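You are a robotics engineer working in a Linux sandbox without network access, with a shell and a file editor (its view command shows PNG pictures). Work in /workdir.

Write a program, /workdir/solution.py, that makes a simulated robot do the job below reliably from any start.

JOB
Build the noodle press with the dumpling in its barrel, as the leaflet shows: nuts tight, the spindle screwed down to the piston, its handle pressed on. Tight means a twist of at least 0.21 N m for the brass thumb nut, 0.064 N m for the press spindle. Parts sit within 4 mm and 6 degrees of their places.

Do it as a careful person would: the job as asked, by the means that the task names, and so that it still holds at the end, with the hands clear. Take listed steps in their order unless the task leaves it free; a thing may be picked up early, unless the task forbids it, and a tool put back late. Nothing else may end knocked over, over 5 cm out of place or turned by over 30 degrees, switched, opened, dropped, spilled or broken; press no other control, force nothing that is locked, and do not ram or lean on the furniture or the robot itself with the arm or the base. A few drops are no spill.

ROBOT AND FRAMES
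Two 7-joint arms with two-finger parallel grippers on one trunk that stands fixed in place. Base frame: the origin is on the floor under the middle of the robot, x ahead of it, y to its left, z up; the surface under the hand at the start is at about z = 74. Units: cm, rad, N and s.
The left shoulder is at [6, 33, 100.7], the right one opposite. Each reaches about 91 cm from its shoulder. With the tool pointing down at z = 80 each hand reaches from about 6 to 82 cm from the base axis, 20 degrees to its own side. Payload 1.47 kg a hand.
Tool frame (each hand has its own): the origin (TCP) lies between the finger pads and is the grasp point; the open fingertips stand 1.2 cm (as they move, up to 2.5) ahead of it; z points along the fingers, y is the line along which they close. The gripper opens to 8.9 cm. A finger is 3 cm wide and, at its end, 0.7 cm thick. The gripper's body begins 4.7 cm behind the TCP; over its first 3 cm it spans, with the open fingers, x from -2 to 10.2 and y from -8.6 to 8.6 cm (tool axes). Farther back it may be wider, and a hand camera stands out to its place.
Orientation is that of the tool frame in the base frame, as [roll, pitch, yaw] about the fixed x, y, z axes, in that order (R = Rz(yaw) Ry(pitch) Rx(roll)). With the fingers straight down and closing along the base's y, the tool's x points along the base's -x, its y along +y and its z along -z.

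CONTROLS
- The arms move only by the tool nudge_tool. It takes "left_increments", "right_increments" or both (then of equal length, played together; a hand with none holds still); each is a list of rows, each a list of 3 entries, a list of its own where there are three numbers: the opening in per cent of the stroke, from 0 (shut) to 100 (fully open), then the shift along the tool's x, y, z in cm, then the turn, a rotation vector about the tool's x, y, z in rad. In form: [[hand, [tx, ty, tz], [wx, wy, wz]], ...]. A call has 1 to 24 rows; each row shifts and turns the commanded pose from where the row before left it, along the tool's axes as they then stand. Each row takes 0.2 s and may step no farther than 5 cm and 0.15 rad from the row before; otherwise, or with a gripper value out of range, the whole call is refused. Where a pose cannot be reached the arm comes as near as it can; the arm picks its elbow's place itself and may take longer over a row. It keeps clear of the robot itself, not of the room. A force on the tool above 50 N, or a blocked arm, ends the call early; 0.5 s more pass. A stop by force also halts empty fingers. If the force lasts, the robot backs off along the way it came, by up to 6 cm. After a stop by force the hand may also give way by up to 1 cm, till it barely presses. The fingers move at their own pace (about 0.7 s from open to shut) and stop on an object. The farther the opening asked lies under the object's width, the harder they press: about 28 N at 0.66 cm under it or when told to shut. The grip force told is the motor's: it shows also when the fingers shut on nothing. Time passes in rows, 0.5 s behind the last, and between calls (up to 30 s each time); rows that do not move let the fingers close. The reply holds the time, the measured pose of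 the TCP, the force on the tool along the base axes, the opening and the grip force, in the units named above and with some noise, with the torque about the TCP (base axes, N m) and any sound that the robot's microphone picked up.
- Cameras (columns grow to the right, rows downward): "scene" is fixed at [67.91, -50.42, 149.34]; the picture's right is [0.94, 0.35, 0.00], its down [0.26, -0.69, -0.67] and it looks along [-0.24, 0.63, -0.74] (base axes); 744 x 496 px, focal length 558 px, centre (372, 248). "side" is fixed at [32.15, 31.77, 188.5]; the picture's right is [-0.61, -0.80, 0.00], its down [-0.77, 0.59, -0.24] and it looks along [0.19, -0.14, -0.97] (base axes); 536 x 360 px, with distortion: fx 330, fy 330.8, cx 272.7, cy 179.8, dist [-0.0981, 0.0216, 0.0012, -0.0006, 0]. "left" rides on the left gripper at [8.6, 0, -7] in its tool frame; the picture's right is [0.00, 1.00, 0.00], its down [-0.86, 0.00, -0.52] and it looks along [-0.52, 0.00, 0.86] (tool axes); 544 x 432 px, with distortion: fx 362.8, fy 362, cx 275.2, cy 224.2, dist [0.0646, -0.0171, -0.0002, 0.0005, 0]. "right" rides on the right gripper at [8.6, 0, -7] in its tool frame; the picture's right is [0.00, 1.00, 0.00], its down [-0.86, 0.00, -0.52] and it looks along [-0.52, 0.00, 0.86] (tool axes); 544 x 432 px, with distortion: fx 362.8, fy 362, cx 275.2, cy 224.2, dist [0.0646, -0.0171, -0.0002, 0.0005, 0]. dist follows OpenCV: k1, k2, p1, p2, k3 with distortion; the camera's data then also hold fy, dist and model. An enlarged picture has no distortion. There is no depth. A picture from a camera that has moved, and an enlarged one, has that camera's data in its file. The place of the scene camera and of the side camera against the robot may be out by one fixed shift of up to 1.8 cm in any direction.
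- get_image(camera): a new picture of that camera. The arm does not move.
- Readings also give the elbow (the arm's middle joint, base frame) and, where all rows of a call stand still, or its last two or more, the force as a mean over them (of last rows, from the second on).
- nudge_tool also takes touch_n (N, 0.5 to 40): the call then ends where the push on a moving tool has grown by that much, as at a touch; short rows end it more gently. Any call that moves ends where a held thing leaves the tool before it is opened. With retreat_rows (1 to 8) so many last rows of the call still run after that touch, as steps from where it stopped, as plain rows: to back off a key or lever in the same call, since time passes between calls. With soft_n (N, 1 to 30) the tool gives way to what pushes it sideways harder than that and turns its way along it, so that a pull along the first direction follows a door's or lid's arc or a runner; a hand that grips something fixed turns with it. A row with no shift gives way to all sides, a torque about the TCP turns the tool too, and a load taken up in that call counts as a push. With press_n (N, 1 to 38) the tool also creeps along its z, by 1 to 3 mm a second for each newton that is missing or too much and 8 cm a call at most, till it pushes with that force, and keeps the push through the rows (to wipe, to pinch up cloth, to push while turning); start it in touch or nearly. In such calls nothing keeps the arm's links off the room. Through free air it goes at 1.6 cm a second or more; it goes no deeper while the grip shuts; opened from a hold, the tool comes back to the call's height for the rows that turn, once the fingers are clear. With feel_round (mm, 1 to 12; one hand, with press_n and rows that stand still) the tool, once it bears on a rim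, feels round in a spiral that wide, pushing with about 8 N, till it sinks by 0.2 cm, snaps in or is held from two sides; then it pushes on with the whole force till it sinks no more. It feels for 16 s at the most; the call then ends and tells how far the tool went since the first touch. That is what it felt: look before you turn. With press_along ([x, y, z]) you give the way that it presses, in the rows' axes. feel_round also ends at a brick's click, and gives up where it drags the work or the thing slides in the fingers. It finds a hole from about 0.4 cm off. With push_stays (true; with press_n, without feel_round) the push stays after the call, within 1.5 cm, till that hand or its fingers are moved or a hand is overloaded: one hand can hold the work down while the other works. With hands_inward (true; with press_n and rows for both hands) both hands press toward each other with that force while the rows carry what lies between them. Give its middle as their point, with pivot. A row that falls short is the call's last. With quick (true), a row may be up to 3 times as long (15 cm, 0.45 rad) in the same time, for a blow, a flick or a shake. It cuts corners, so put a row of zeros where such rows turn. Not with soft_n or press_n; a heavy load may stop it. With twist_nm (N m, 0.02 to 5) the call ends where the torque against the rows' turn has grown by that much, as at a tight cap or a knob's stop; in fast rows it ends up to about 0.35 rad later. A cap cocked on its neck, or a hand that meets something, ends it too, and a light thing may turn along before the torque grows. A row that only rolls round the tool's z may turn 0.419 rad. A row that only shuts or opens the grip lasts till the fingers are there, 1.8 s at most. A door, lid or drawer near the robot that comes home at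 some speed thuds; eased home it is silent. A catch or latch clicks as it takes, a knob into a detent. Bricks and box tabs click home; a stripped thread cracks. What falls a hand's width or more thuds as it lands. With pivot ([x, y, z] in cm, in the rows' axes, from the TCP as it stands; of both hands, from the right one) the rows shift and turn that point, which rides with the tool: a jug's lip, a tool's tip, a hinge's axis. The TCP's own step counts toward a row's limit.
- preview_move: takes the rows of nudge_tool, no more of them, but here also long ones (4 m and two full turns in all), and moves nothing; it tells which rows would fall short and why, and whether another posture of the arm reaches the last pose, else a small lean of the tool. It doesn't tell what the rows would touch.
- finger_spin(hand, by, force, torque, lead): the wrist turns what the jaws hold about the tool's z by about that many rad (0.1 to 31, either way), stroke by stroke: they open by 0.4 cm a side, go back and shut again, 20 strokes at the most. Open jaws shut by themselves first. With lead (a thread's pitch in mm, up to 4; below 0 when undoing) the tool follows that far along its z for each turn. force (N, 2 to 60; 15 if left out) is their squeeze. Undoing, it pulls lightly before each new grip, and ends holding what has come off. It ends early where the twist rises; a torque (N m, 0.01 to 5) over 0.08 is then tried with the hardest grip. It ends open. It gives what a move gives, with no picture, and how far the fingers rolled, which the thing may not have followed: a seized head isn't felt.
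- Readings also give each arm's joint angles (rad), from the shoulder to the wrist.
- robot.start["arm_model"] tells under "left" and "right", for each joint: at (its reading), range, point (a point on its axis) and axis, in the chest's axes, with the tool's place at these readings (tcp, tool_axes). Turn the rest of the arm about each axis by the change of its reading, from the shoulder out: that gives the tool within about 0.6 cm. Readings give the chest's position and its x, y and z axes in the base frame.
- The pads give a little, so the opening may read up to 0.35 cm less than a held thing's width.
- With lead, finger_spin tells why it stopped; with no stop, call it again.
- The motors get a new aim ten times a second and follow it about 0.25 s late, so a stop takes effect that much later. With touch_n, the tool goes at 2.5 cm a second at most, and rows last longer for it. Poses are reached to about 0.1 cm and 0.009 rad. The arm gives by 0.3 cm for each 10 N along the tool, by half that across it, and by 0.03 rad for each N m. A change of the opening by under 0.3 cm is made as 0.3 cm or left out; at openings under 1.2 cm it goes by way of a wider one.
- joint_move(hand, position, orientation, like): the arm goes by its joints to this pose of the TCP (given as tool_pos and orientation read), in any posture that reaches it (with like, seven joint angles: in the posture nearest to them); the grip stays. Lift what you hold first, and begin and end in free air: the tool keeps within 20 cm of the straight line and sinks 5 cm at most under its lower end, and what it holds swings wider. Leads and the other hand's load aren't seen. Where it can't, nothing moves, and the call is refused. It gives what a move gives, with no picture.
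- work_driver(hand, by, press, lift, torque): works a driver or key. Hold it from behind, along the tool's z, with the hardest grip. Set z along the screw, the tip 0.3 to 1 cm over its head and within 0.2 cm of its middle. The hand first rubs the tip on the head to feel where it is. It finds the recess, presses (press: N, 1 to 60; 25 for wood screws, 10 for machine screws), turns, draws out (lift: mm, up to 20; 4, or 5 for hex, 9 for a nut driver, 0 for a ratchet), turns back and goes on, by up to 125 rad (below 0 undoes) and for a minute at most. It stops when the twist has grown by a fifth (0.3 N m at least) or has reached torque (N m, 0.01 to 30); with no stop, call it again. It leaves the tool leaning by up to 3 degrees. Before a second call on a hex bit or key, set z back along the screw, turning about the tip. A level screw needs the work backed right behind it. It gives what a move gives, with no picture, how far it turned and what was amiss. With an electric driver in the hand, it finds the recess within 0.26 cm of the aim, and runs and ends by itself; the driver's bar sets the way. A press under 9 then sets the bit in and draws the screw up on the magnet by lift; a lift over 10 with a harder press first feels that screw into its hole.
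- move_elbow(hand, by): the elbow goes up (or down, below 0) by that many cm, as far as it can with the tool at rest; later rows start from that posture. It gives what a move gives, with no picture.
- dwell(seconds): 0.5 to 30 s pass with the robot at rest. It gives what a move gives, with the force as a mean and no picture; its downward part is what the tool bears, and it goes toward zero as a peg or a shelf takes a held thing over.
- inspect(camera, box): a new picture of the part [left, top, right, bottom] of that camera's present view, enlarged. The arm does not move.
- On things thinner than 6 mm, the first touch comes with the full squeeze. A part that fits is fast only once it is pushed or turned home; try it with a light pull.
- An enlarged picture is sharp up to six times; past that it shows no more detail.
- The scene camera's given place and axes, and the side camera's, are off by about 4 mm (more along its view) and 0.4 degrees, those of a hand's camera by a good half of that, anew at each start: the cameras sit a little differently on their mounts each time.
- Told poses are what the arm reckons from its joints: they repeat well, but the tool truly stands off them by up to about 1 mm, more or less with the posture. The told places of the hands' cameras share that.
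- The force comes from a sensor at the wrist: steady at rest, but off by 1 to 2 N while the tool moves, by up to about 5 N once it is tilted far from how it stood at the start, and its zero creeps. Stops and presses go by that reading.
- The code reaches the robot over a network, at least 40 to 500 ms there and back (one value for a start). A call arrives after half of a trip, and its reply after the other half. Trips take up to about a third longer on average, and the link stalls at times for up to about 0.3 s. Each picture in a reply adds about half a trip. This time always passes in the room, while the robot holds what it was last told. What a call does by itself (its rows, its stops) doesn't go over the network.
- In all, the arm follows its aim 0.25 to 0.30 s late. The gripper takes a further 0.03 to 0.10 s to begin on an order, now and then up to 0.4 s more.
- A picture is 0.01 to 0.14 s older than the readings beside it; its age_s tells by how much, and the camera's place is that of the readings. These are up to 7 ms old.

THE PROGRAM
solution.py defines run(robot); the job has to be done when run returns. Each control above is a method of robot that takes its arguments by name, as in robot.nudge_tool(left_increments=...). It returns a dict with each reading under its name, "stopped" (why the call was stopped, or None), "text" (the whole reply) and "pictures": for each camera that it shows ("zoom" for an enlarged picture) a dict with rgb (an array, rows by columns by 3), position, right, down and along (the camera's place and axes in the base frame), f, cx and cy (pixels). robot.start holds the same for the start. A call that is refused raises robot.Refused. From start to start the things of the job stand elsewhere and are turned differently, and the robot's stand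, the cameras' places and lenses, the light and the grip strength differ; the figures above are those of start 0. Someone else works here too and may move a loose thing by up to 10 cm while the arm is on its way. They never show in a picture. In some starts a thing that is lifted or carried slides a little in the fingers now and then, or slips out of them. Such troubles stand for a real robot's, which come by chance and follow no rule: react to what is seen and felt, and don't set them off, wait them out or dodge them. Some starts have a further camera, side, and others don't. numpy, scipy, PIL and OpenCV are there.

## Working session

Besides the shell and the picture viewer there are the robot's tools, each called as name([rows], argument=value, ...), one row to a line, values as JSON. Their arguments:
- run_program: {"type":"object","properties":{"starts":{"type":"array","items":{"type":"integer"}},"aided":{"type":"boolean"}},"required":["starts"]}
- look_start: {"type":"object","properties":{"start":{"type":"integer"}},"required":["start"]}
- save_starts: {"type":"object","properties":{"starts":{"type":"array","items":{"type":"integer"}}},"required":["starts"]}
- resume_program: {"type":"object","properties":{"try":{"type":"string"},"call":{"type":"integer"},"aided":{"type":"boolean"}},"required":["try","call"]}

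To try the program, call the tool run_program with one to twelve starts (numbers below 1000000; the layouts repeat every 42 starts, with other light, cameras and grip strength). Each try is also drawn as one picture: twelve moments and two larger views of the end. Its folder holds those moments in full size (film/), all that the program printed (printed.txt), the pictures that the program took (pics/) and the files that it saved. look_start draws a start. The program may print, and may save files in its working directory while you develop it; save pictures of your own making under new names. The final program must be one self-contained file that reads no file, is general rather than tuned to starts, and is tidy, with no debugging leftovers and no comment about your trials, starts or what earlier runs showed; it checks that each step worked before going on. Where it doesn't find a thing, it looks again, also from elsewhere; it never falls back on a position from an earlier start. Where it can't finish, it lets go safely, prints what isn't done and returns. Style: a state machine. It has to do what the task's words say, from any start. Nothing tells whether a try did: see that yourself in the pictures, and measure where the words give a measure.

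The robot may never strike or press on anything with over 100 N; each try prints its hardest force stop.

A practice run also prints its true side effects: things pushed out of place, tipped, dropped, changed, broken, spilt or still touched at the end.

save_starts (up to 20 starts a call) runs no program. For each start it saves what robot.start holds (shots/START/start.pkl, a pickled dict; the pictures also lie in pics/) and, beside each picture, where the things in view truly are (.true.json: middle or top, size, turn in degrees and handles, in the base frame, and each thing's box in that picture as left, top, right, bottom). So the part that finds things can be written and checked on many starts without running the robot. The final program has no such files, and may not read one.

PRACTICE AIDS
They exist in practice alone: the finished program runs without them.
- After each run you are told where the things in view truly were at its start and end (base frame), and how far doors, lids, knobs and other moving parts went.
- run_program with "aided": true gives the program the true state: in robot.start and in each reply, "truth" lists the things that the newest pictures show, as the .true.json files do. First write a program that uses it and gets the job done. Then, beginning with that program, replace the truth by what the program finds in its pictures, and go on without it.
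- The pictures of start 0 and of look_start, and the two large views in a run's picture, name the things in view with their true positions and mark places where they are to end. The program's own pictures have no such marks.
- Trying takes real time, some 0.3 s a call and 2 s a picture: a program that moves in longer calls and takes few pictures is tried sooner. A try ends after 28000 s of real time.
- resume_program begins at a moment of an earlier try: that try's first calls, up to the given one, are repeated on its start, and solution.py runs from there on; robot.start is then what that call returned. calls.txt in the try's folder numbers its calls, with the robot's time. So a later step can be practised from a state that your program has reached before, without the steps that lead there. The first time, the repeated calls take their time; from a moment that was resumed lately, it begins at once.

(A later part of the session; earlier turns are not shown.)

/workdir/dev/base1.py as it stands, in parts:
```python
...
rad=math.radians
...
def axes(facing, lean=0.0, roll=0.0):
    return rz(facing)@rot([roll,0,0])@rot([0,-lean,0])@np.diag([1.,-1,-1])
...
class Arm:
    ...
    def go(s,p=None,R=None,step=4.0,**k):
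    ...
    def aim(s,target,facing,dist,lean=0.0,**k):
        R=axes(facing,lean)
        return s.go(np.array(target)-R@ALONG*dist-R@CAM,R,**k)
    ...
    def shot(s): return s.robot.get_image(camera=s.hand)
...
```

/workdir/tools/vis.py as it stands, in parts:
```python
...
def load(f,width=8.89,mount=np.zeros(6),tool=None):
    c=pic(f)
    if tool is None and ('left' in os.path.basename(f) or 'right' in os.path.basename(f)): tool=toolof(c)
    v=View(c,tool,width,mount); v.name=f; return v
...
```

```bash
cd /workdir && cat dev/base1.py tools/kin.py tools/log.sh; ls runs; cat shots/0/pics/*scene*.true.json | head -c 5000
```

```text
import math, time
import numpy as np
import cv2
from scipy.spatial.transform import Rotation as Rot
np.set_printoptions(suppress=True,precision=3,linewidth=200)
rad=math.radians
def unit(v):
    v=np.asarray(v,float); return v/np.linalg.norm(v)
def rot(v): return Rot.from_rotvec(v).as_matrix()
def rz(a): return rot([0,0,a])
def axes(facing, lean=0.0, roll=0.0):
    return rz(facing)@rot([roll,0,0])@rot([0,-lean,0])@np.diag([1.,-1,-1])
def tip(w): return 1.2+math.sqrt(5.5**2-(3.5465-(8.89-w)/2)**2)-4.204
CAM=np.array([8.6,0,-7]); ALONG=np.array([-0.516,0,0.856])
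class Arm:
    def __init__(s,robot,hand):
        s.robot=robot; s.hand=hand; s.take(robot.start); s.sync()
        s.open=100 if s.r[hand+'_gripper_force']<3 and s.w>8.7 else (0 if s.r[hand+'_gripper_force']>3 else s.w/8.89*100)
    def take(s,r):
        s.r=r
        s.p=np.array(r[s.hand+'_tool_pos']); s.R=Rot.from_euler('xyz',r[s.hand+'_orientation']).as_matrix()
        s.q=np.array(r[s.hand+'_joint angles']); s.f=np.array(r[s.hand+'_ft_force']); s.w=r[s.hand+'_width']
        s.t=np.array(r[s.hand+'_ft_torque']); s.g=r[s.hand+'_gripper_force']
        return r
    def sync(s): s.cp=s.p.copy(); s.cR=s.R.copy()
    def rows(s,p,R,step=4.0,turn=0.14):
        d=np.asarray(p)-s.cp
        D=R@s.cR.T
        yaw=math.atan2(D[1,0]-D[0,1],D[0,0]+D[1,1])
        sg=1 if s.hand=='left' else -1
        az=lambda x: math.atan2(x[1]-33*sg,x[0]-6)
        if abs(yaw)>0.3:
            end=sg*(s.q[6]+(s.q[4]*math.cos(s.q[5]) if 0 else 0))+yaw-(az(p)-az(s.cp))
            if abs(end)>math.pi: yaw-=math.copysign(2*math.pi,end)
        rest=Rot.from_matrix(s.cR.T@rz(-yaw)@R).as_rotvec()
        n=max(1,int(math.ceil(max(np.linalg.norm(d)/step,(abs(yaw)+np.linalg.norm(rest))/turn)-1e-6)))
        out=[];Rc=s.cR
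        for i in range(1,n+1):
            Rn=rz(yaw*i/n)@s.cR@rot(rest*i/n)
            out.append([s.open,(Rc.T@d/n).tolist(),Rot.from_matrix(Rc.T@Rn).as_rotvec().tolist()]); Rc=Rn
        return out
    def nudge(s,rows,**k):
        return s.take(s.robot.nudge_tool(**{s.hand+'_increments':rows},**k))
    def extra(s):
        return [l for l in s.r['text'].split('\n') if not l.startswith(('clock','left_','right_','chest','left joints','right joints'))]
    def say(s,what):
        print(f"[{s.r['clock']}]",s.hand,what,'p',s.p,'f',s.f,'t',s.t,'w',s.w,'g',s.g,s.r['stopped'] or '',s.extra() or '')
    def go(s,p=None,R=None,step=4.0,**k):
        p=s.cp.copy() if p is None else np.array(p,float); R=s.cR.copy() if R is None else R
        rows=s.rows(p,R,step)
        for i in range(0,len(rows),24):
            r=s.nudge(rows[i:i+24],**k)
            if r['stopped']: break
        e=s.p-p; er=Rot.from_matrix(R.T@s.R).as_rotvec()
        if r['stopped'] or k or np.linalg.norm(e)>0.3 or np.linalg.norm(er)>0.02: s.sync()
        else: s.cp,s.cR=p,R
        s.say(f'go err {e.round(2)} {er.round(3)} q {s.q.round(2)}')
        return r
    def by(s,d,**k): return s.go(s.cp+np.array(d,float),**k)
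    def fine(s,p,tol=0.03):
        p=np.array(p,float)
        for i in range(6):
            e=p-s.p
            if np.linalg.norm(e[:2])<tol and abs(e[2])<0.1: break
            s.nudge([[s.open,(s.cR.T@[0,0,0.2]).tolist(),[0,0,0]],[s.open,(s.cR.T@(0.7*e-[0,0,0.2])).tolist(),[0,0,0]]]+[[s.open,[0,0,0],[0,0,0]]]*2)
        s.cp=p; s.say(f'fine {i} {(s.p-p).round(2)}')
    def grip(s,w):
        s.open=float(np.clip(w/8.89*100,0,100)); s.nudge([[s.open,[0,0,0],[0,0,0]]]); s.say('grip')
    def wait(s,t=0.5):
        s.take(s.robot.dwell(seconds=t)); s.say(f"mean {s.r[s.hand+'_mean force']}")
    def press(s,n,rows=5,**k):
        s.nudge([[s.open,[0,0,0],[0,0,0]]]*rows,press_n=n,**k); s.sync(); s.say('press')
    def aim(s,target,facing,dist,lean=0.0,**k):
        R=axes(facing,lean)
        return s.go(np.array(target)-R@ALONG*dist-R@CAM,R,**k)
    def zoom(s,P,half=40):
        c=s.p+s.R@CAM; d=s.R.T@(np.array(P)-c); z=d@ALONG
        u=275+363*d[1]/z; v=224+362*(d@[-0.856,0,-0.516])/z
        u=np.clip(u,half*1.26,544-half*1.26); v=np.clip(v,half,432-half)
        return s.robot.inspect(camera=s.hand,box=[int(u-half*1.26),int(v-half),int(u+half*1.26),int(v+half)])
    def shot(s): return s.robot.get_image(camera=s.hand)
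def truth(robot,names=None):
    r=robot.get_image(camera='side')
    for t in r['truth']:
        if (names is None or any(n in t['name'] for n in names)): print('   TRUE',t['name'],t['centre'],t['yaw'],t['tilt'],t['foot_top_z'],t['size'])

def down(a,z,n=3,step=0.08):
    a.go([a.cp[0],a.cp[1],z],step=step,touch_n=n); a.wait()
def jm(a,p,R,like):
    a.take(a.robot.joint_move(hand=a.hand,position=list(map(float,p)),orientation=Rot.from_matrix(R).as_euler('xyz').tolist(),like=like)); a.sync(); a.say(f'jm {a.q}')
def pol(r,a): return np.array([r*math.cos(rad(a)),r*math.sin(rad(a)),0])
def pick(a,P,ztip,w,facing,wo,ask=0,above=10,names=None):
    z=ztip+tip(w); P=np.array([P[0],P[1],0.])
    a.grip(wo); a.go(P+[0,0,z+above],axes(rad(facing))); a.go(P+[0,0,z+3]); a.fine(P+[0,0,z+3]); a.shot(); a.go(P+[0,0,z],step=0.5,touch_n=6)
    a.grip(ask); a.wait(); a.by([0,0,1.5],step=0.5); a.wait(); a.shot()
    return z
def spin(a,**k):
    a.take(a.robot.finger_spin(hand=a.hand,**k)); a.sync(); a.open=a.w/8.89*100; a.say(f'spin {k} q {a.q.round(2)}')
import numpy as np,pickle
from scipy.spatial.transform import Rotation as Rot
def rodr(a,t):
    K=np.array([[0,-a[2],a[1]],[a[2],0,-a[0]],[-a[1],a[0],0]])
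    return np.eye(3)+np.sin(t)*K+(1-np.cos(t))*K@K
class Kin:
    def __init__(s,start,hand):
        m=start['arm_model'][hand]
        s.at=np.array(m['at']); s.lim=np.array(m['range']); c=np.array(start['chest position'])
        s.pt=np.array(m['point'])+c; s.ax=np.array(m['axis']); s.ax/=np.linalg.norm(s.ax,axis=1)[:,None]
        s.tcp=np.array(m['tcp'])+c; s.R=np.array(m['tool_axes']).T
    def fk(s,q):
        R=np.eye(3);t=np.zeros(3);P=[];A=[]
        for i in range(7):
            P.append(R@s.pt[i]+t);A.append(R@s.ax[i])
            Ri=rodr(s.ax[i],q[i]-s.at[i]); t=t+R@(s.pt[i]-Ri@s.pt[i]); R=R@Ri
        return R@s.tcp+t,R@s.R,np.array(P),np.array(A)
    def ik(s,p,R,q0,it=150,margin=0.03):
        q=np.array(q0,float)
        for _ in range(it):
            x,Rx,P,A=s.fk(q)
            e=np.r_[(p-x)/30,Rot.from_matrix(R@Rx.T).as_rotvec()]
            if np.linalg.norm(e)<2e-4: return q,True
            J=np.r_[np.cross(A,x-P).T/30,A.T]
            free=np.ones(7)
            for k in range(3):
                Jf=J*free; dq=Jf.T@np.linalg.solve(Jf@Jf.T+1e-4*np.eye(6),e)
                dq*=min(1,0.25/np.abs(dq).max())
                bad=((q+dq>s.lim[:,1]-margin)&(dq>0))|((q+dq<s.lim[:,0]+margin)&(dq<0))
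                if not bad.any():break
                free[bad]=0
            q=np.clip(q+dq,s.lim[:,0]+margin,s.lim[:,1]-margin)
        return q,False
#!/bin/bash
sed -e 's/\["stopped in row.*//' -e "s/; the commanded pose now lies on the row's line, as far along as the tool got//" -e 's/the force on the tool changed by as much as was asked/TOUCH/' -e 's/  */ /g' runs/$1*/printed.txt
004_start0
005_start0
006_start0
007_start0
008_start0
009_start0
010_start0
011_start0
012_start0
013_start0
014_start0
015_start0
016_start0
017_start0
018_start0
019_start0
020_start0
021_start0
022_start0
023_start0
024_start0
{"time_s": 0.0, "things": [{"name": "cast iron press foot", "centre": [61.2, 25.0, 75.6], "size": [19.6, 19.6, 3.2], "yaw": -90.0, "tilt": 0, "foot_top_z": [74.0, 77.2], "box": [432, 187, 540, 271]}, {"name": "catch dish", "centre": [49.5, 48.2, 75.2], "size": [10.4, 10.4, 1.7], "yaw": -94.0, "tilt": 0, "foot_top_z": [74.4, 76.1], "box": [432, 122, 481, 155]}, {"name": "three-cornered plate", "centre": [52.4, 68.5, 74.8], "size": [15.7, 14.0, 0.8], "yaw": -94.0, "tilt": 0, "foot_top_z": [74.4, 75.2], "box": [453, 72, 520, 108]}, {"name": "three-armed yoke", "centre": [67.8, 67.3, 75.4], "size": [15.1, 13.4, 2.0], "yaw": -94.0, "tilt": 0, "foot_top_z": [74.4, 76.4], "box": [519, 87, 586, 124]}, {"name": "press leg", "centre": [72.2, 6.5, 84.4], "size": [1.7, 1.7, 19.9], "yaw": -90.0, "tilt": 0, "foot_top_z": [74.5, 94.4], "box": [524, 237, 561, 323]}, {"name": "brass sleeve", "centre": [62.7, 6.5, 79.1], "size": [1.6, 1.5, 9.5], "yaw": -90.0, "tilt": 0, "foot_top_z": [74.4, 83.9], "box": [465, 267, 482, 312]}, {"name": "press leg", "centre": [72.2, -1.0, 84.4], "size": [1.7, 1.7, 19.9], "yaw": -90.0, "tilt": 0, "foot_top_z": [74.5, 94.4], "box": [515, 279, 552, 363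]}, {"name": "brass sleeve", "centre": [62.7, -1.0, 79.1], "size": [1.6, 1.5, 9.5], "yaw": -90.0, "tilt": 0, "foot_top_z": [74.4, 83.9], "box": [452, 304, 470, 349]}, {"name": "press leg", "centre": [72.2, -8.5, 84.4], "size": [1.7, 1.7, 19.9], "yaw": -90.0, "tilt": 0, "foot_top_z": [74.5, 94.4], "box": [505, 326, 543, 407]}, {"name": "brass sleeve", "centre": [62.7, -8.5, 79.1], "size": [1.6, 1.5, 9.5], "yaw": -90.0, "tilt": 0, "foot_top_z": [74.4, 83.9], "box": [439, 347, 457, 391]}, {"name": "holed die cup", "centre": [60.4, 46.3, 75.6], "size": [7.0, 7.0, 2.4], "yaw": -94.0, "tilt": 0, "foot_top_z": [74.4, 76.8], "box": [488, 141, 522, 168]}, {"name": "press barrel", "centre": [62.7, -18.0, 77.5], "size": [5.4, 5.4, 6.2], "yaw": -90.0, "tilt": 0, "foot_top_z": [74.4, 80.6], "box": [405, 407, 449, 466]}, {"name": "rice dumpling", "centre": [48.7, -18.0, 76.1], "size": [4.2, 4.2, 3.4], "yaw": -90.0, "tilt": 0, "foot_top_z": [74.4, 77.8], "box": [314, 389, 345, 424]}, {"name": "press piston", "centre": [54.2, -8.5, 77.0], "size": [4.6, 4.6, 5.2], "yaw": -90.0, "tilt": 0, "foot_top_z": [74.4, 79.6], "box": [374, 345, 405, 381]}, {"name": "brass thumb nut", "centre": [47.2, 6.5, 75.1], "size": [2.8, 2.8, 1.4], "yaw": -90.0, "tilt": 0, "foot_top_z": [74.4, 75.8], "box": [371, 271, 388, 287]}, {"name": "brass thumb nut", "centre": [47.2, -1.0, 75.1], "size": [2.8, 2.8, 1.4], "yaw": -90.0, "tilt": 0, "foot_top_z": [74.4, 75.8], "box": [355, 304, 372, 321]}]}
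```

View /workdir/start0/pics/000_scene.png

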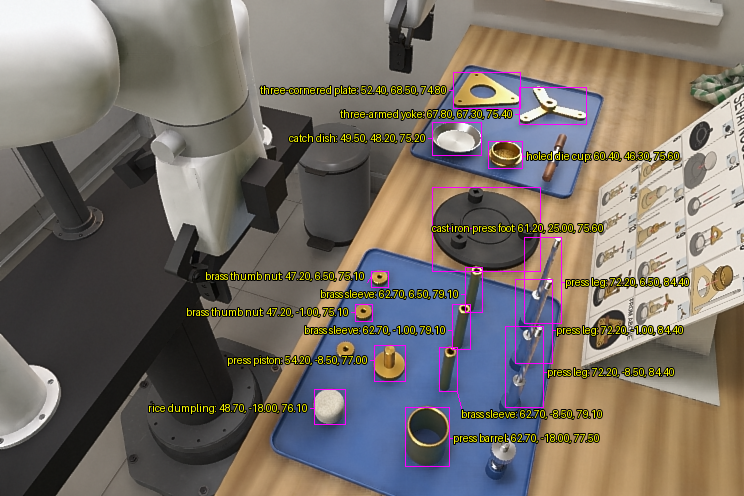

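```bash
cd /workdir && python3 tools/mont.py v/a.png 3 544 shots/0/pics/*left.png shots/0/pics/*right.png shots/0/pics/*side.png shots/25/pics/*left.png shots/25/pics/*right.png shots/25/pics/*scene.png; ls shots/0/pics; cat tools/mont.py; python3 - <<'E'
import pickle
s=pickle.load(open('/workdir/shots/0/start.pkl','rb'))
print(s.keys()); print(s['arm_model']); print({k:v for k,v in s['pictures']['left'].items() if k!='rgb'})
E
```

```text
000_left.json
000_left.png
000_left.true.json
000_right.json
000_right.png
000_right.true.json
000_scene.json
000_scene.png
000_scene.true.json
000_side.json
000_side.png
000_side.true.json
import sys
from PIL import Image, ImageDraw
def mont(files,out,cols,w=None,labels=None):
    ims=[Image.open(f).convert('RGB') if isinstance(f,str) else f for f in files]
    if w is None: w=ims[0].width
    ims=[i.resize((w,int(i.height*w/i.width)),Image.LANCZOS) for i in ims]
    h=max(i.height for i in ims)
    rows=(len(ims)+cols-1)//cols
    M=Image.new('RGB',(cols*w,rows*h))
    for k,i in enumerate(ims):
        if labels: ImageDraw.Draw(i).text((3,3),str(labels[k]),fill=(255,0,255))
        M.paste(i,((k%cols)*w,(k//cols)*h))
    M.save(out)
if __name__=='__main__':
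    mont(sys.argv[4:],sys.argv[1],int(sys.argv[2]),int(sys.argv[3]),[ '/'.join(s.split('/')[-3:]) for s in sys.argv[4:]])
dict_keys(['stopped', 'text', 'clock', 'left_tool_pos', 'left_orientation', 'left_ft_force', 'left_ft_torque', 'left_width', 'left_gripper_force', 'left_joint angles', 'left_elbow', 'right_tool_pos', 'right_orientation', 'right_ft_force', 'right_ft_torque', 'right_width', 'right_gripper_force', 'right_joint angles', 'right_elbow', 'chest position', 'chest axes', 'pictures', 'arm_model'])
{'left': {'at': [1.11614, -0.31817, -0.72745, 1.93452, -0.21084, 1.45019, -2.70212], 'range': [[-3.05433, 3.05433], [-2.02458, 2.05949], [-3.05433, 3.05433], [-0.05236, 3.15905], [-3.05433, 3.05433], [-1.65806, 3.10669], [-3.05433, 3.05433]], 'point': [[6.0, 33.0, 0.0], [6.0, 33.0, 0.0], [1.98, 41.23, 27.83], [6.75, 39.42, 29.06], [39.03, 26.03, 32.49], [39.03, 26.03, 32.49], [45.91, 22.79, 22.79]], 'axis': [[0.0, 0.0, -1.0], [0.8984, 0.4391, 0.0], [0.1373, -0.281, -0.9498], [0.3936, 0.8954, -0.208], [-0.8984, 0.4227, 0.1195], [0.4257, 0.9049, -0.0002], [-0.0007, 0.0005, 1.0]], 'slides': [False, False, False, False, False, False, False], 'tcp': [45.92, 22.78, 7.81], 'tool_axes': [[-1.0, 0.0002, -0.0007], [0.0002, 1.0, -0.0005], [0.0007, -0.0005, -1.0]]}, 'right': {'at': [1.41389, -0.53093, -0.81175, 2.05181, -0.37856, 1.48074, -2.42967], 'range': [[-3.05433, 3.05433], [-2.02458, 2.05949], [-3.05433, 3.05433], [-0.05236, 3.15905], [-3.05433, 3.05433], [-1.65806, 3.10669], [-3.05433, 3.05433]], 'point': [[6.0, -33.0, 0.0], [6.0, -33.0, 0.0], [3.68, -47.65, 25.27], [7.93, -45.17, 27.1], [36.12, -24.63, 31.19], [36.12, -24.63, 31.19], [41.88, -19.67, 21.49]], 'axis': [[0.0, 0.0, 1.0], [-0.9877, 0.1563, 0.0], [-0.0791, -0.5, 0.8624], [-0.582, 0.7255, 0.3673], [0.7541, 0.6505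, -0.09], [-0.6532, 0.7571, -0.0008], [0.0005, -0.0007, -1.0]], 'slides': [False, False, False, False, False, False, False], 'tcp': [41.88, -19.68, 6.51], 'tool_axes': [[-1.0, 0.0, -0.0005], [0.0, 1.0, -0.0007], [0.0005, -0.0007, -1.0]]}}
{'position': array([ 37.28,  22.72, 115.54]), 'right': array([-5.e-04,  1.e+00, -8.e-04]), 'down': array([0.8564, 0.0009, 0.5163]), 'along': array([ 5.163e-01, -4.000e-04, -8.564e-01]), 'f': 362.8, 'cx': 275.2, 'cy': 224.2, 'fy': 362.0, 'dist': array([ 0.0646, -0.0171, -0.0002,  0.0005,  0.    ]), 'model': 'radial', 'age_s': 0.04}
```

View /workdir/v/a.png

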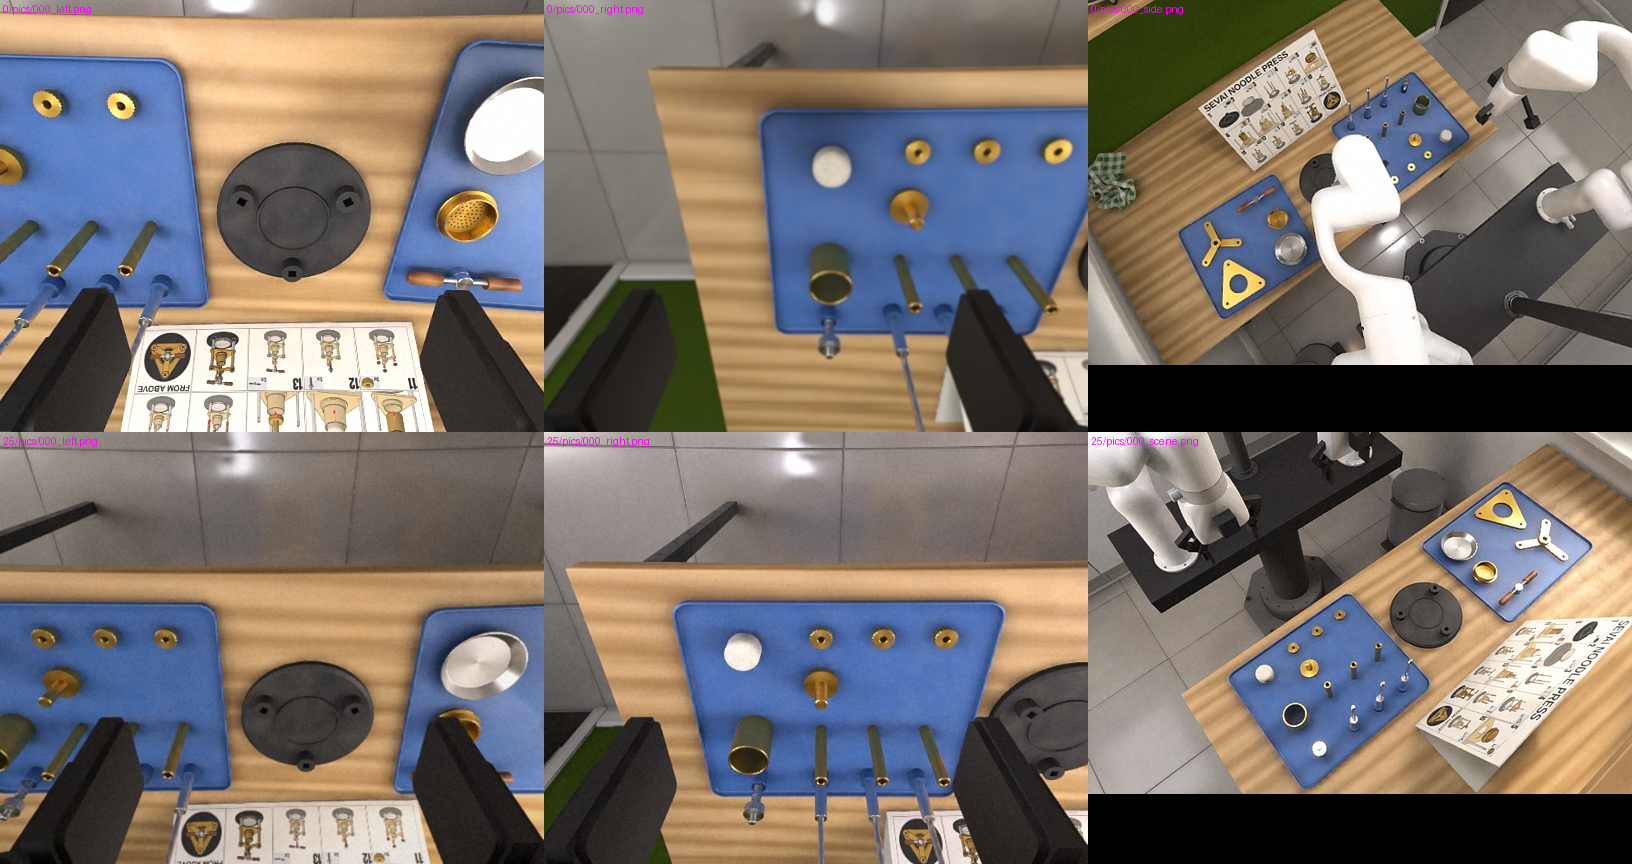

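```bash
cd /workdir && cat > dev/t16.py <<'E'
def run(robot):
    L=Arm(robot,'left'); R=Arm(robot,'right')
    T={}
    def note(r):
        for t in r.get('truth',[]):
            T.setdefault(t['name'],[])
            if all(np.linalg.norm(np.array(t['centre'])-c)>0.5 for c in T[t['name']]):
                T[t['name']].append(np.array(t['centre'])); print('   NEW',r['clock'],t['name'],t['centre'])
    note(robot.start)
    if 'cast iron press foot' not in T: note(L.shot())
    F=T['cast iron press foot'][0].copy(); F[2]=75
    def look(a,P,facing,dist,lean=0):
        a.aim(P,rad(facing),dist,rad(lean)); note(a.shot())
    look(R,F+[-2,-31,0],180,45); look(R,F+[-2,-31,0],100,42); look(R,F+[-2,-31,0],10,42,25); look(R,F+[6,-28,0],10,32,35)
    R.go([35,-45,108],axes(0))
    look(L,F,180,40); look(L,F+[-2,32,0],180,45); look(L,F+[-2,32,0],110,42,10); look(L,F+[-2,32,0],25,40,25)
    for d in ([-10.5,22,0],[0.5,20,0],[-11,42,0],[4.5,42,0],[8.8,23,0]):
        look(L,F+d,20,22,15)
    look(L,F,0,28,15); look(L,F,-80,30,0)
    for d in ([-14,-18.5,0],[-7,-33.5,0],[-12.5,-43,0]):
        look(L,F+d,-40,32,20)
E
cat dev/base1.py dev/t16.py > solution.py; python3 - <<'E'
import pickle,numpy as np
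for s in range(0,42,3):
    d=pickle.load(open(f'/workdir/shots/{s}/start.pkl','rb'))
    print(s,d['left_tool_pos'],d['right_tool_pos'],np.round(d['left_joint angles'],1),np.round(d['right_joint angles'],1),d['pictures']['left']['f'],d['pictures']['left']['rgb'].shape,d['pictures']['right']['f'], d['chest position'])
E
```

```text
0 [45.91, 22.81, 108.5] [41.91, -19.65, 107.22] [ 1.1 -0.3 -0.7  1.9 -0.2  1.4 -2.7] [ 1.4 -0.5 -0.8  2.1 -0.4  1.5 -2.4] 362.8 (432, 544, 3) 362.8 [0.0, 0.02, 100.71]
3 [40.18, 22.84, 107.7] [44.22, -13.41, 102.99] [ 0.6 -0.4 -0.3  2.1 -0.1  1.4 -2.7] [ 1.  -0.2 -0.4  2.  -0.1  1.3 -2.6] 362.8 (432, 544, 3) 362.8 [0.01, -0.0, 100.69]
6 [38.14, 8.86, 108.72] [48.99, -30.99, 103.82] [ 0.9 -0.3 -0.2  2.  -0.   1.4 -2.5] [ 1.2 -0.3 -1.   2.  -0.3  1.3 -2.8] 362.8 (432, 544, 3) 362.8 [-0.01, 0.01, 100.7]
9 [36.85, 13.18, 108.63] [42.16, -19.16, 102.63] [ 1.1 -0.4 -0.4  2.1 -0.2  1.5 -2.4] [ 1.4 -0.5 -0.9  2.2 -0.4  1.3 -2.4] 362.8 (432, 544, 3) 362.8 [-0.01, -0.01, 100.72]
12 [45.28, 9.63, 98.79] [41.15, -21.15, 102.12] [ 0.5 -0.1  0.1  2.   0.   1.2 -2.6] [ 1.4 -0.6 -0.8  2.2 -0.4  1.4 -2.4] 362.8 (432, 544, 3) 362.8 [0.01, -0.03, 100.69]
15 [43.23, 16.47, 99.28] [40.66, -22.1, 108.89] [ 0.7 -0.2 -0.2  2.2 -0.1  1.2 -2.7] [ 1.4 -0.6 -0.8  2.1 -0.4  1.6 -2.4] 362.8 (432, 544, 3) 362.8 [-0.0, 0.02, 100.69]
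18 [41.69, 20.14, 107.6] [57.46, -25.21, 99.6] [ 0.7 -0.3 -0.3  2.1 -0.1  1.4 -2.7] [-1.   0.7  1.5  1.7 -0.7  1.4 -2.5] 362.8 (432, 544, 3) 362.8 [0.01, -0.01, 100.7]
21 [37.33, 11.83, 108.06] [39.59, -23.94, 104.24] [ 1.1 -0.4 -0.4  2.1 -0.1  1.4 -2.4] [ 1.3 -0.7 -0.8  2.2 -0.5  1.5 -2.4] 362.8 (432, 544, 3) 362.8 [0.0, 0.01, 100.71]
24 [41.49, 20.52, 102.51] [43.52, -15.9, 104.96] [ 0.7 -0.4 -0.3  2.2 -0.1  1.3 -2.7] [ 1.5 -0.4 -0.9  2.  -0.3  1.4 -2.4] 362.8 (432, 544, 3) 362.8 [0.01, 0.0, 100.7]
27 [45.32, 9.24, 102.52] [42.39, -18.7, 104.05] [ 0.5 -0.1  0.1  1.9  0.   1.3 -2.6] [ 1.4 -0.5 -0.8  2.1 -0.4  1.4 -2.4] 362.8 (432, 544, 3) 362.8 [0.01, -0.01, 100.68]
30 [41.11, 21.22, 102.75] [43.18, -16.62, 103.08] [ 0.7 -0.4 -0.3  2.2 -0.1  1.3 -2.7] [ 1.4 -0.4 -0.9  2.1 -0.3  1.3 -2.4] 362.8 (432, 544, 3) 362.8 [-0.01, 0.0, 100.7]
33 [45.09, 10.42, 100.14] [44.43, -34.17, 104.16] [ 0.5 -0.1  0.   2.   0.   1.2 -2.6] [ 1.1 -0.6 -0.9  2.1 -0.4  1.4 -2.8] 362.8 (432, 544, 3) 362.8 [-0.0, -0.0, 100.69]
36 [37.97, 9.49, 106.66] [55.26, -36.48, 98.64] [ 0.8 -0.3 -0.1  2.  -0.   1.4 -2.5] [ 1.8 -0.6 -1.5  1.9 -0.7  1.4 -2.7] 362.8 (432, 544, 3) 362.8 [0.01, 0.01, 100.72]
39 [43.25, 16.47, 102.71] [40.72, -21.99, 107.34] [ 0.7 -0.2 -0.2  2.1 -0.1  1.3 -2.7] [ 1.4 -0.6 -0.8  2.1 -0.4  1.5 -2.4] 362.8 (432, 544, 3) 362.8 [-0.03, 0.01, 100.68]
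```

run_program(starts=[3,14,25,31], aided=true)

```text
start 3: the simulator could not run this start; take another

start 14: the simulator could not run this start; take another

start 25: the simulator could not run this start; take another

start 31: the simulator could not run this start; take another
```

```bash
cd /workdir; ls -la --time-style=full-iso runs | tail -6
```

```text
drwxr-xr-x  4 agent agent 4096 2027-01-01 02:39:28.424347706 +0000 019_start0
drwxr-xr-x  4 agent agent 4096 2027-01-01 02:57:10.628398486 +0000 020_start0
drwxr-xr-x  4 agent agent 4096 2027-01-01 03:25:31.160479782 +0000 021_start0
drwxr-xr-x  4 agent agent 4096 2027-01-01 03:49:46.028549334 +0000 022_start0
drwxr-xr-x  4 agent agent 4096 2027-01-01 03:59:54.804578437 +0000 023_start0
drwxr-xr-x  4 agent agent 4096 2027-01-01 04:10:21.932608418 +0000 024_start0
```

```bash
cd /workdir && python3 -c "import solution; print('ok')"; ls runs | tail -3; df -h /workdir /tmp | cat; free -m
```

```text
ok
022_start0
023_start0
024_start0
Filesystem      Size  Used Avail Use% Mounted on
/dev/vda        252G  1.8G   80G   3% /
/dev/vda        252G  1.8G   80G   3% /
               total        used        free      shared  buff/cache   available
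Mem:            3984         322        3555          13         325        3662
Swap:              0           0           0
```

run_program(starts=[4], aided=true)

```text
start 4: the program ran to its end; ended at 61 s after 38 calls; force stops 0; side effects: none; picture: runs/026_start4/film.png
truly, at the start (base frame, cm): cast iron press foot middle [51.2, 25.0, 75.6], turned -90.0 degrees; catch dish middle [41.4, 46.1, 75.2], turned -89.0 degrees; three-cornered plate middle [42.3, 66.6, 74.8], turned -89.0 degrees; three-armed yoke middle [57.8, 66.9, 75.4], turned -89.0 degrees; press leg middle [62.2, 6.5, 84.4], turned -90.0 degrees; brass sleeve middle [52.7, 6.5, 79.1], turned -90.0 degrees; press leg middle [62.2, -1.0, 84.4], turned -90.0 degrees; brass sleeve middle [52.7, -1.0, 79.1], turned -90.0 degrees; press leg middle [62.2, -8.5, 84.4], turned -90.0 degrees; brass sleeve middle [52.7, -8.5, 79.1], turned -90.0 degrees; holed die cup middle [52.4, 45.3, 75.6], turned -89.0 degrees; press barrel middle [52.7, -18.0, 77.5], turned -90.0 degrees; rice dumpling middle [38.7, -18.0, 76.1], turned -90.0 degrees; press piston middle [44.2, -8.5, 77.0], turned -90.0 degrees; brass thumb nut middle [37.2, 6.5, 75.1], turned -90.0 degrees; brass thumb nut middle [37.2, -1.0, 75.1], turned -90.0 degrees
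truly, at the end (base frame, cm): cast iron press foot middle [51.2, 25.0, 75.6], turned -90.0 degrees; catch dish middle [41.4, 46.1, 75.2], turned -89.0 degrees; three-cornered plate middle [42.3, 66.6, 74.8], turned -89.0 degrees; three-armed yoke middle [57.8, 66.9, 75.4], turned -89.0 degrees; press leg middle [62.2, 6.5, 84.4], turned -90.0 degrees; brass sleeve middle [52.7, 6.5, 79.1], turned -90.0 degrees; press leg middle [62.2, -1.0, 84.4], turned -90.0 degrees; brass sleeve middle [52.7, -1.0, 79.1], turned -90.0 degrees; press leg middle [62.2, -8.5, 84.4], turned -90.0 degrees; brass sleeve middle [52.7, -8.5, 79.1], turned -90.0 degrees; holed die cup middle [52.4, 45.3, 75.6], turned -89.0 degrees; press barrel middle [52.7, -18.0, 77.5], turned -90.0 degrees; rice dumpling middle [38.7, -18.0, 76.1], turned -90.0 degrees; press piston middle [44.2, -8.5, 77.0], turned -90.0 degrees; brass thumb nut middle [37.2, 6.5, 75.1], turned -90.0 degrees; brass thumb nut middle [37.2, -1.0, 75.1], turned -90.0 degrees
.001] q [ 0.6  -0.49 -0.3   2.32 -0.15  1.3  -2.77] p [ 39.12  25.06 102.26] f [-0.1 -0.3 -0.1] t [ 0.05 -0.01  0.  ] w 8.88 g 0.0  
[18.3] left go err [0.03 0.1  0.03] [0.004 0.    0.002] q [ 0.92 -1.06 -0.94  2.03 -0.81  1.82 -3.06] p [ 34.61  57.1  106.55] f [-0.1 -0.4  0.1] t [0.03 0.   0.01] w 8.88 g 0.1  
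[27.9] left go err [0.03 0.04 0.04] [-0.    -0.001 -0.003] q [ 0.29  0.12 -0.94  1.71 -0.07  1.31  1.3 ] p [ 46.55  64.41 105.82] f [ 0.   0.1 -0.3] t [-0.01 -0.01  0.  ] w 8.88 g 0.2  
[31.9] left go err [-0.03  0.03 -0.02] [ 0.    -0.    -0.002] q [ 0.55 -0.5  -0.93  2.23 -0.56  0.84  0.33] p [ 48.63  56.78 104.76] f [-0.2  0.1  0. ] t [-0.02 -0.03 -0.01] w 8.88 g 0.2  
[35.0] left go err [-0.05  0.1   0.06] [0.002 0.003 0.003] q [ 0.44 -0.5  -0.9   2.74 -0.72  0.57  0.47] p [40.27 46.96 87.2 ] f [-0.1  0.   0.2] t [ 0.   -0.01  0.01] w 8.88 g 0.0  
[36.8] left go err [0.13 0.19 0.18] [ 0.003 -0.003  0.002] q [ 0.91 -0.02 -1.16  2.43 -0.09  0.46  0.17] p [51.45 45.05 87.32] f [0.1 0.2 0.2] t [-0.03  0.01  0.  ] w 8.88 g 0.0  
[40.1] left go err [0.05 0.1  0.05] [ 0.003 -0.002  0.003] q [ 0.88 -0.28 -1.71  2.37 -0.32  0.52 -0.26] p [39.87 66.96 87.19] f [-0.2  0.1  0. ] t [ 0.   -0.04 -0.01] w 8.88 g 0.1  
[42.9] left go err [-0.04  0.19  0.15] [0.003 0.    0.003] q [ 1.69 -0.58 -2.21  1.89 -0.61  0.7   0.12] p [55.28 67.05 87.29] f [ 0.  -0.3  0.1] t [ 0.04 -0.01  0.  ] w 8.88 g 0.0  
[45.8] left go err [-0.04  0.29  0.02] [ 0.003 -0.002  0.003] q [ 1.96 -0.43 -2.18  2.07 -0.63  0.64  0.52] p [59.58 48.15 87.16] f [0.1 0.  0.1] t [0.01 0.   0.01] w 8.88 g 0.1  
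[49.2] left go err [0.06 0.14 0.07] [0.001 0.    0.002] q [ 1.31 -0.24 -1.1   2.34 -0.42  0.69  0.49] p [52.52 25.14 92.97] f [0.1 0.1 0. ] t [-0.01  0.02  0.  ] w 8.88 g 0.0  
[53.0] left go err [0.02 0.19 0.03] [-0.004 -0.003 -0.   ] q [ 2.16 -0.43 -1.71  2.   -0.48  1.13 -0.74] p [52.41 18.41 93.71] f [ 0.1 -0.2  0.1] t [0.04 0.   0.  ] w 8.88 g 0.0  
[56.1] left go err [-0.03  0.22  0.09] [-0.002 -0.     0.002] q [ 1.41 -0.54 -0.67  2.54 -0.52  0.74  0.39] p [37.52  6.42 96.96] f [0.1 0.  0.2] t [0.01 0.01 0.  ] w 8.88 g 0.1  
[58.5] left go err [0.05 0.14 0.05] [-0.003 -0.002  0.004] q [ 1.6   0.14 -0.79  2.03  0.09  0.66  0.07] p [44.6  -8.66 96.92] f [ 0.3 -0.2 -0.3] t [0.01 0.02 0.  ] w 8.88 g 0.1  
[60.3] left go err [-0.03  0.22  0.05] [-0.001 -0.     0.002] q [ 1.71  0.32 -0.75  1.85  0.16  0.73  0.22] p [ 39.02 -18.08  96.92] f [0.4 0.3 0.4] t [-0.03  0.05 -0.03] w 8.88 g 0.1
```

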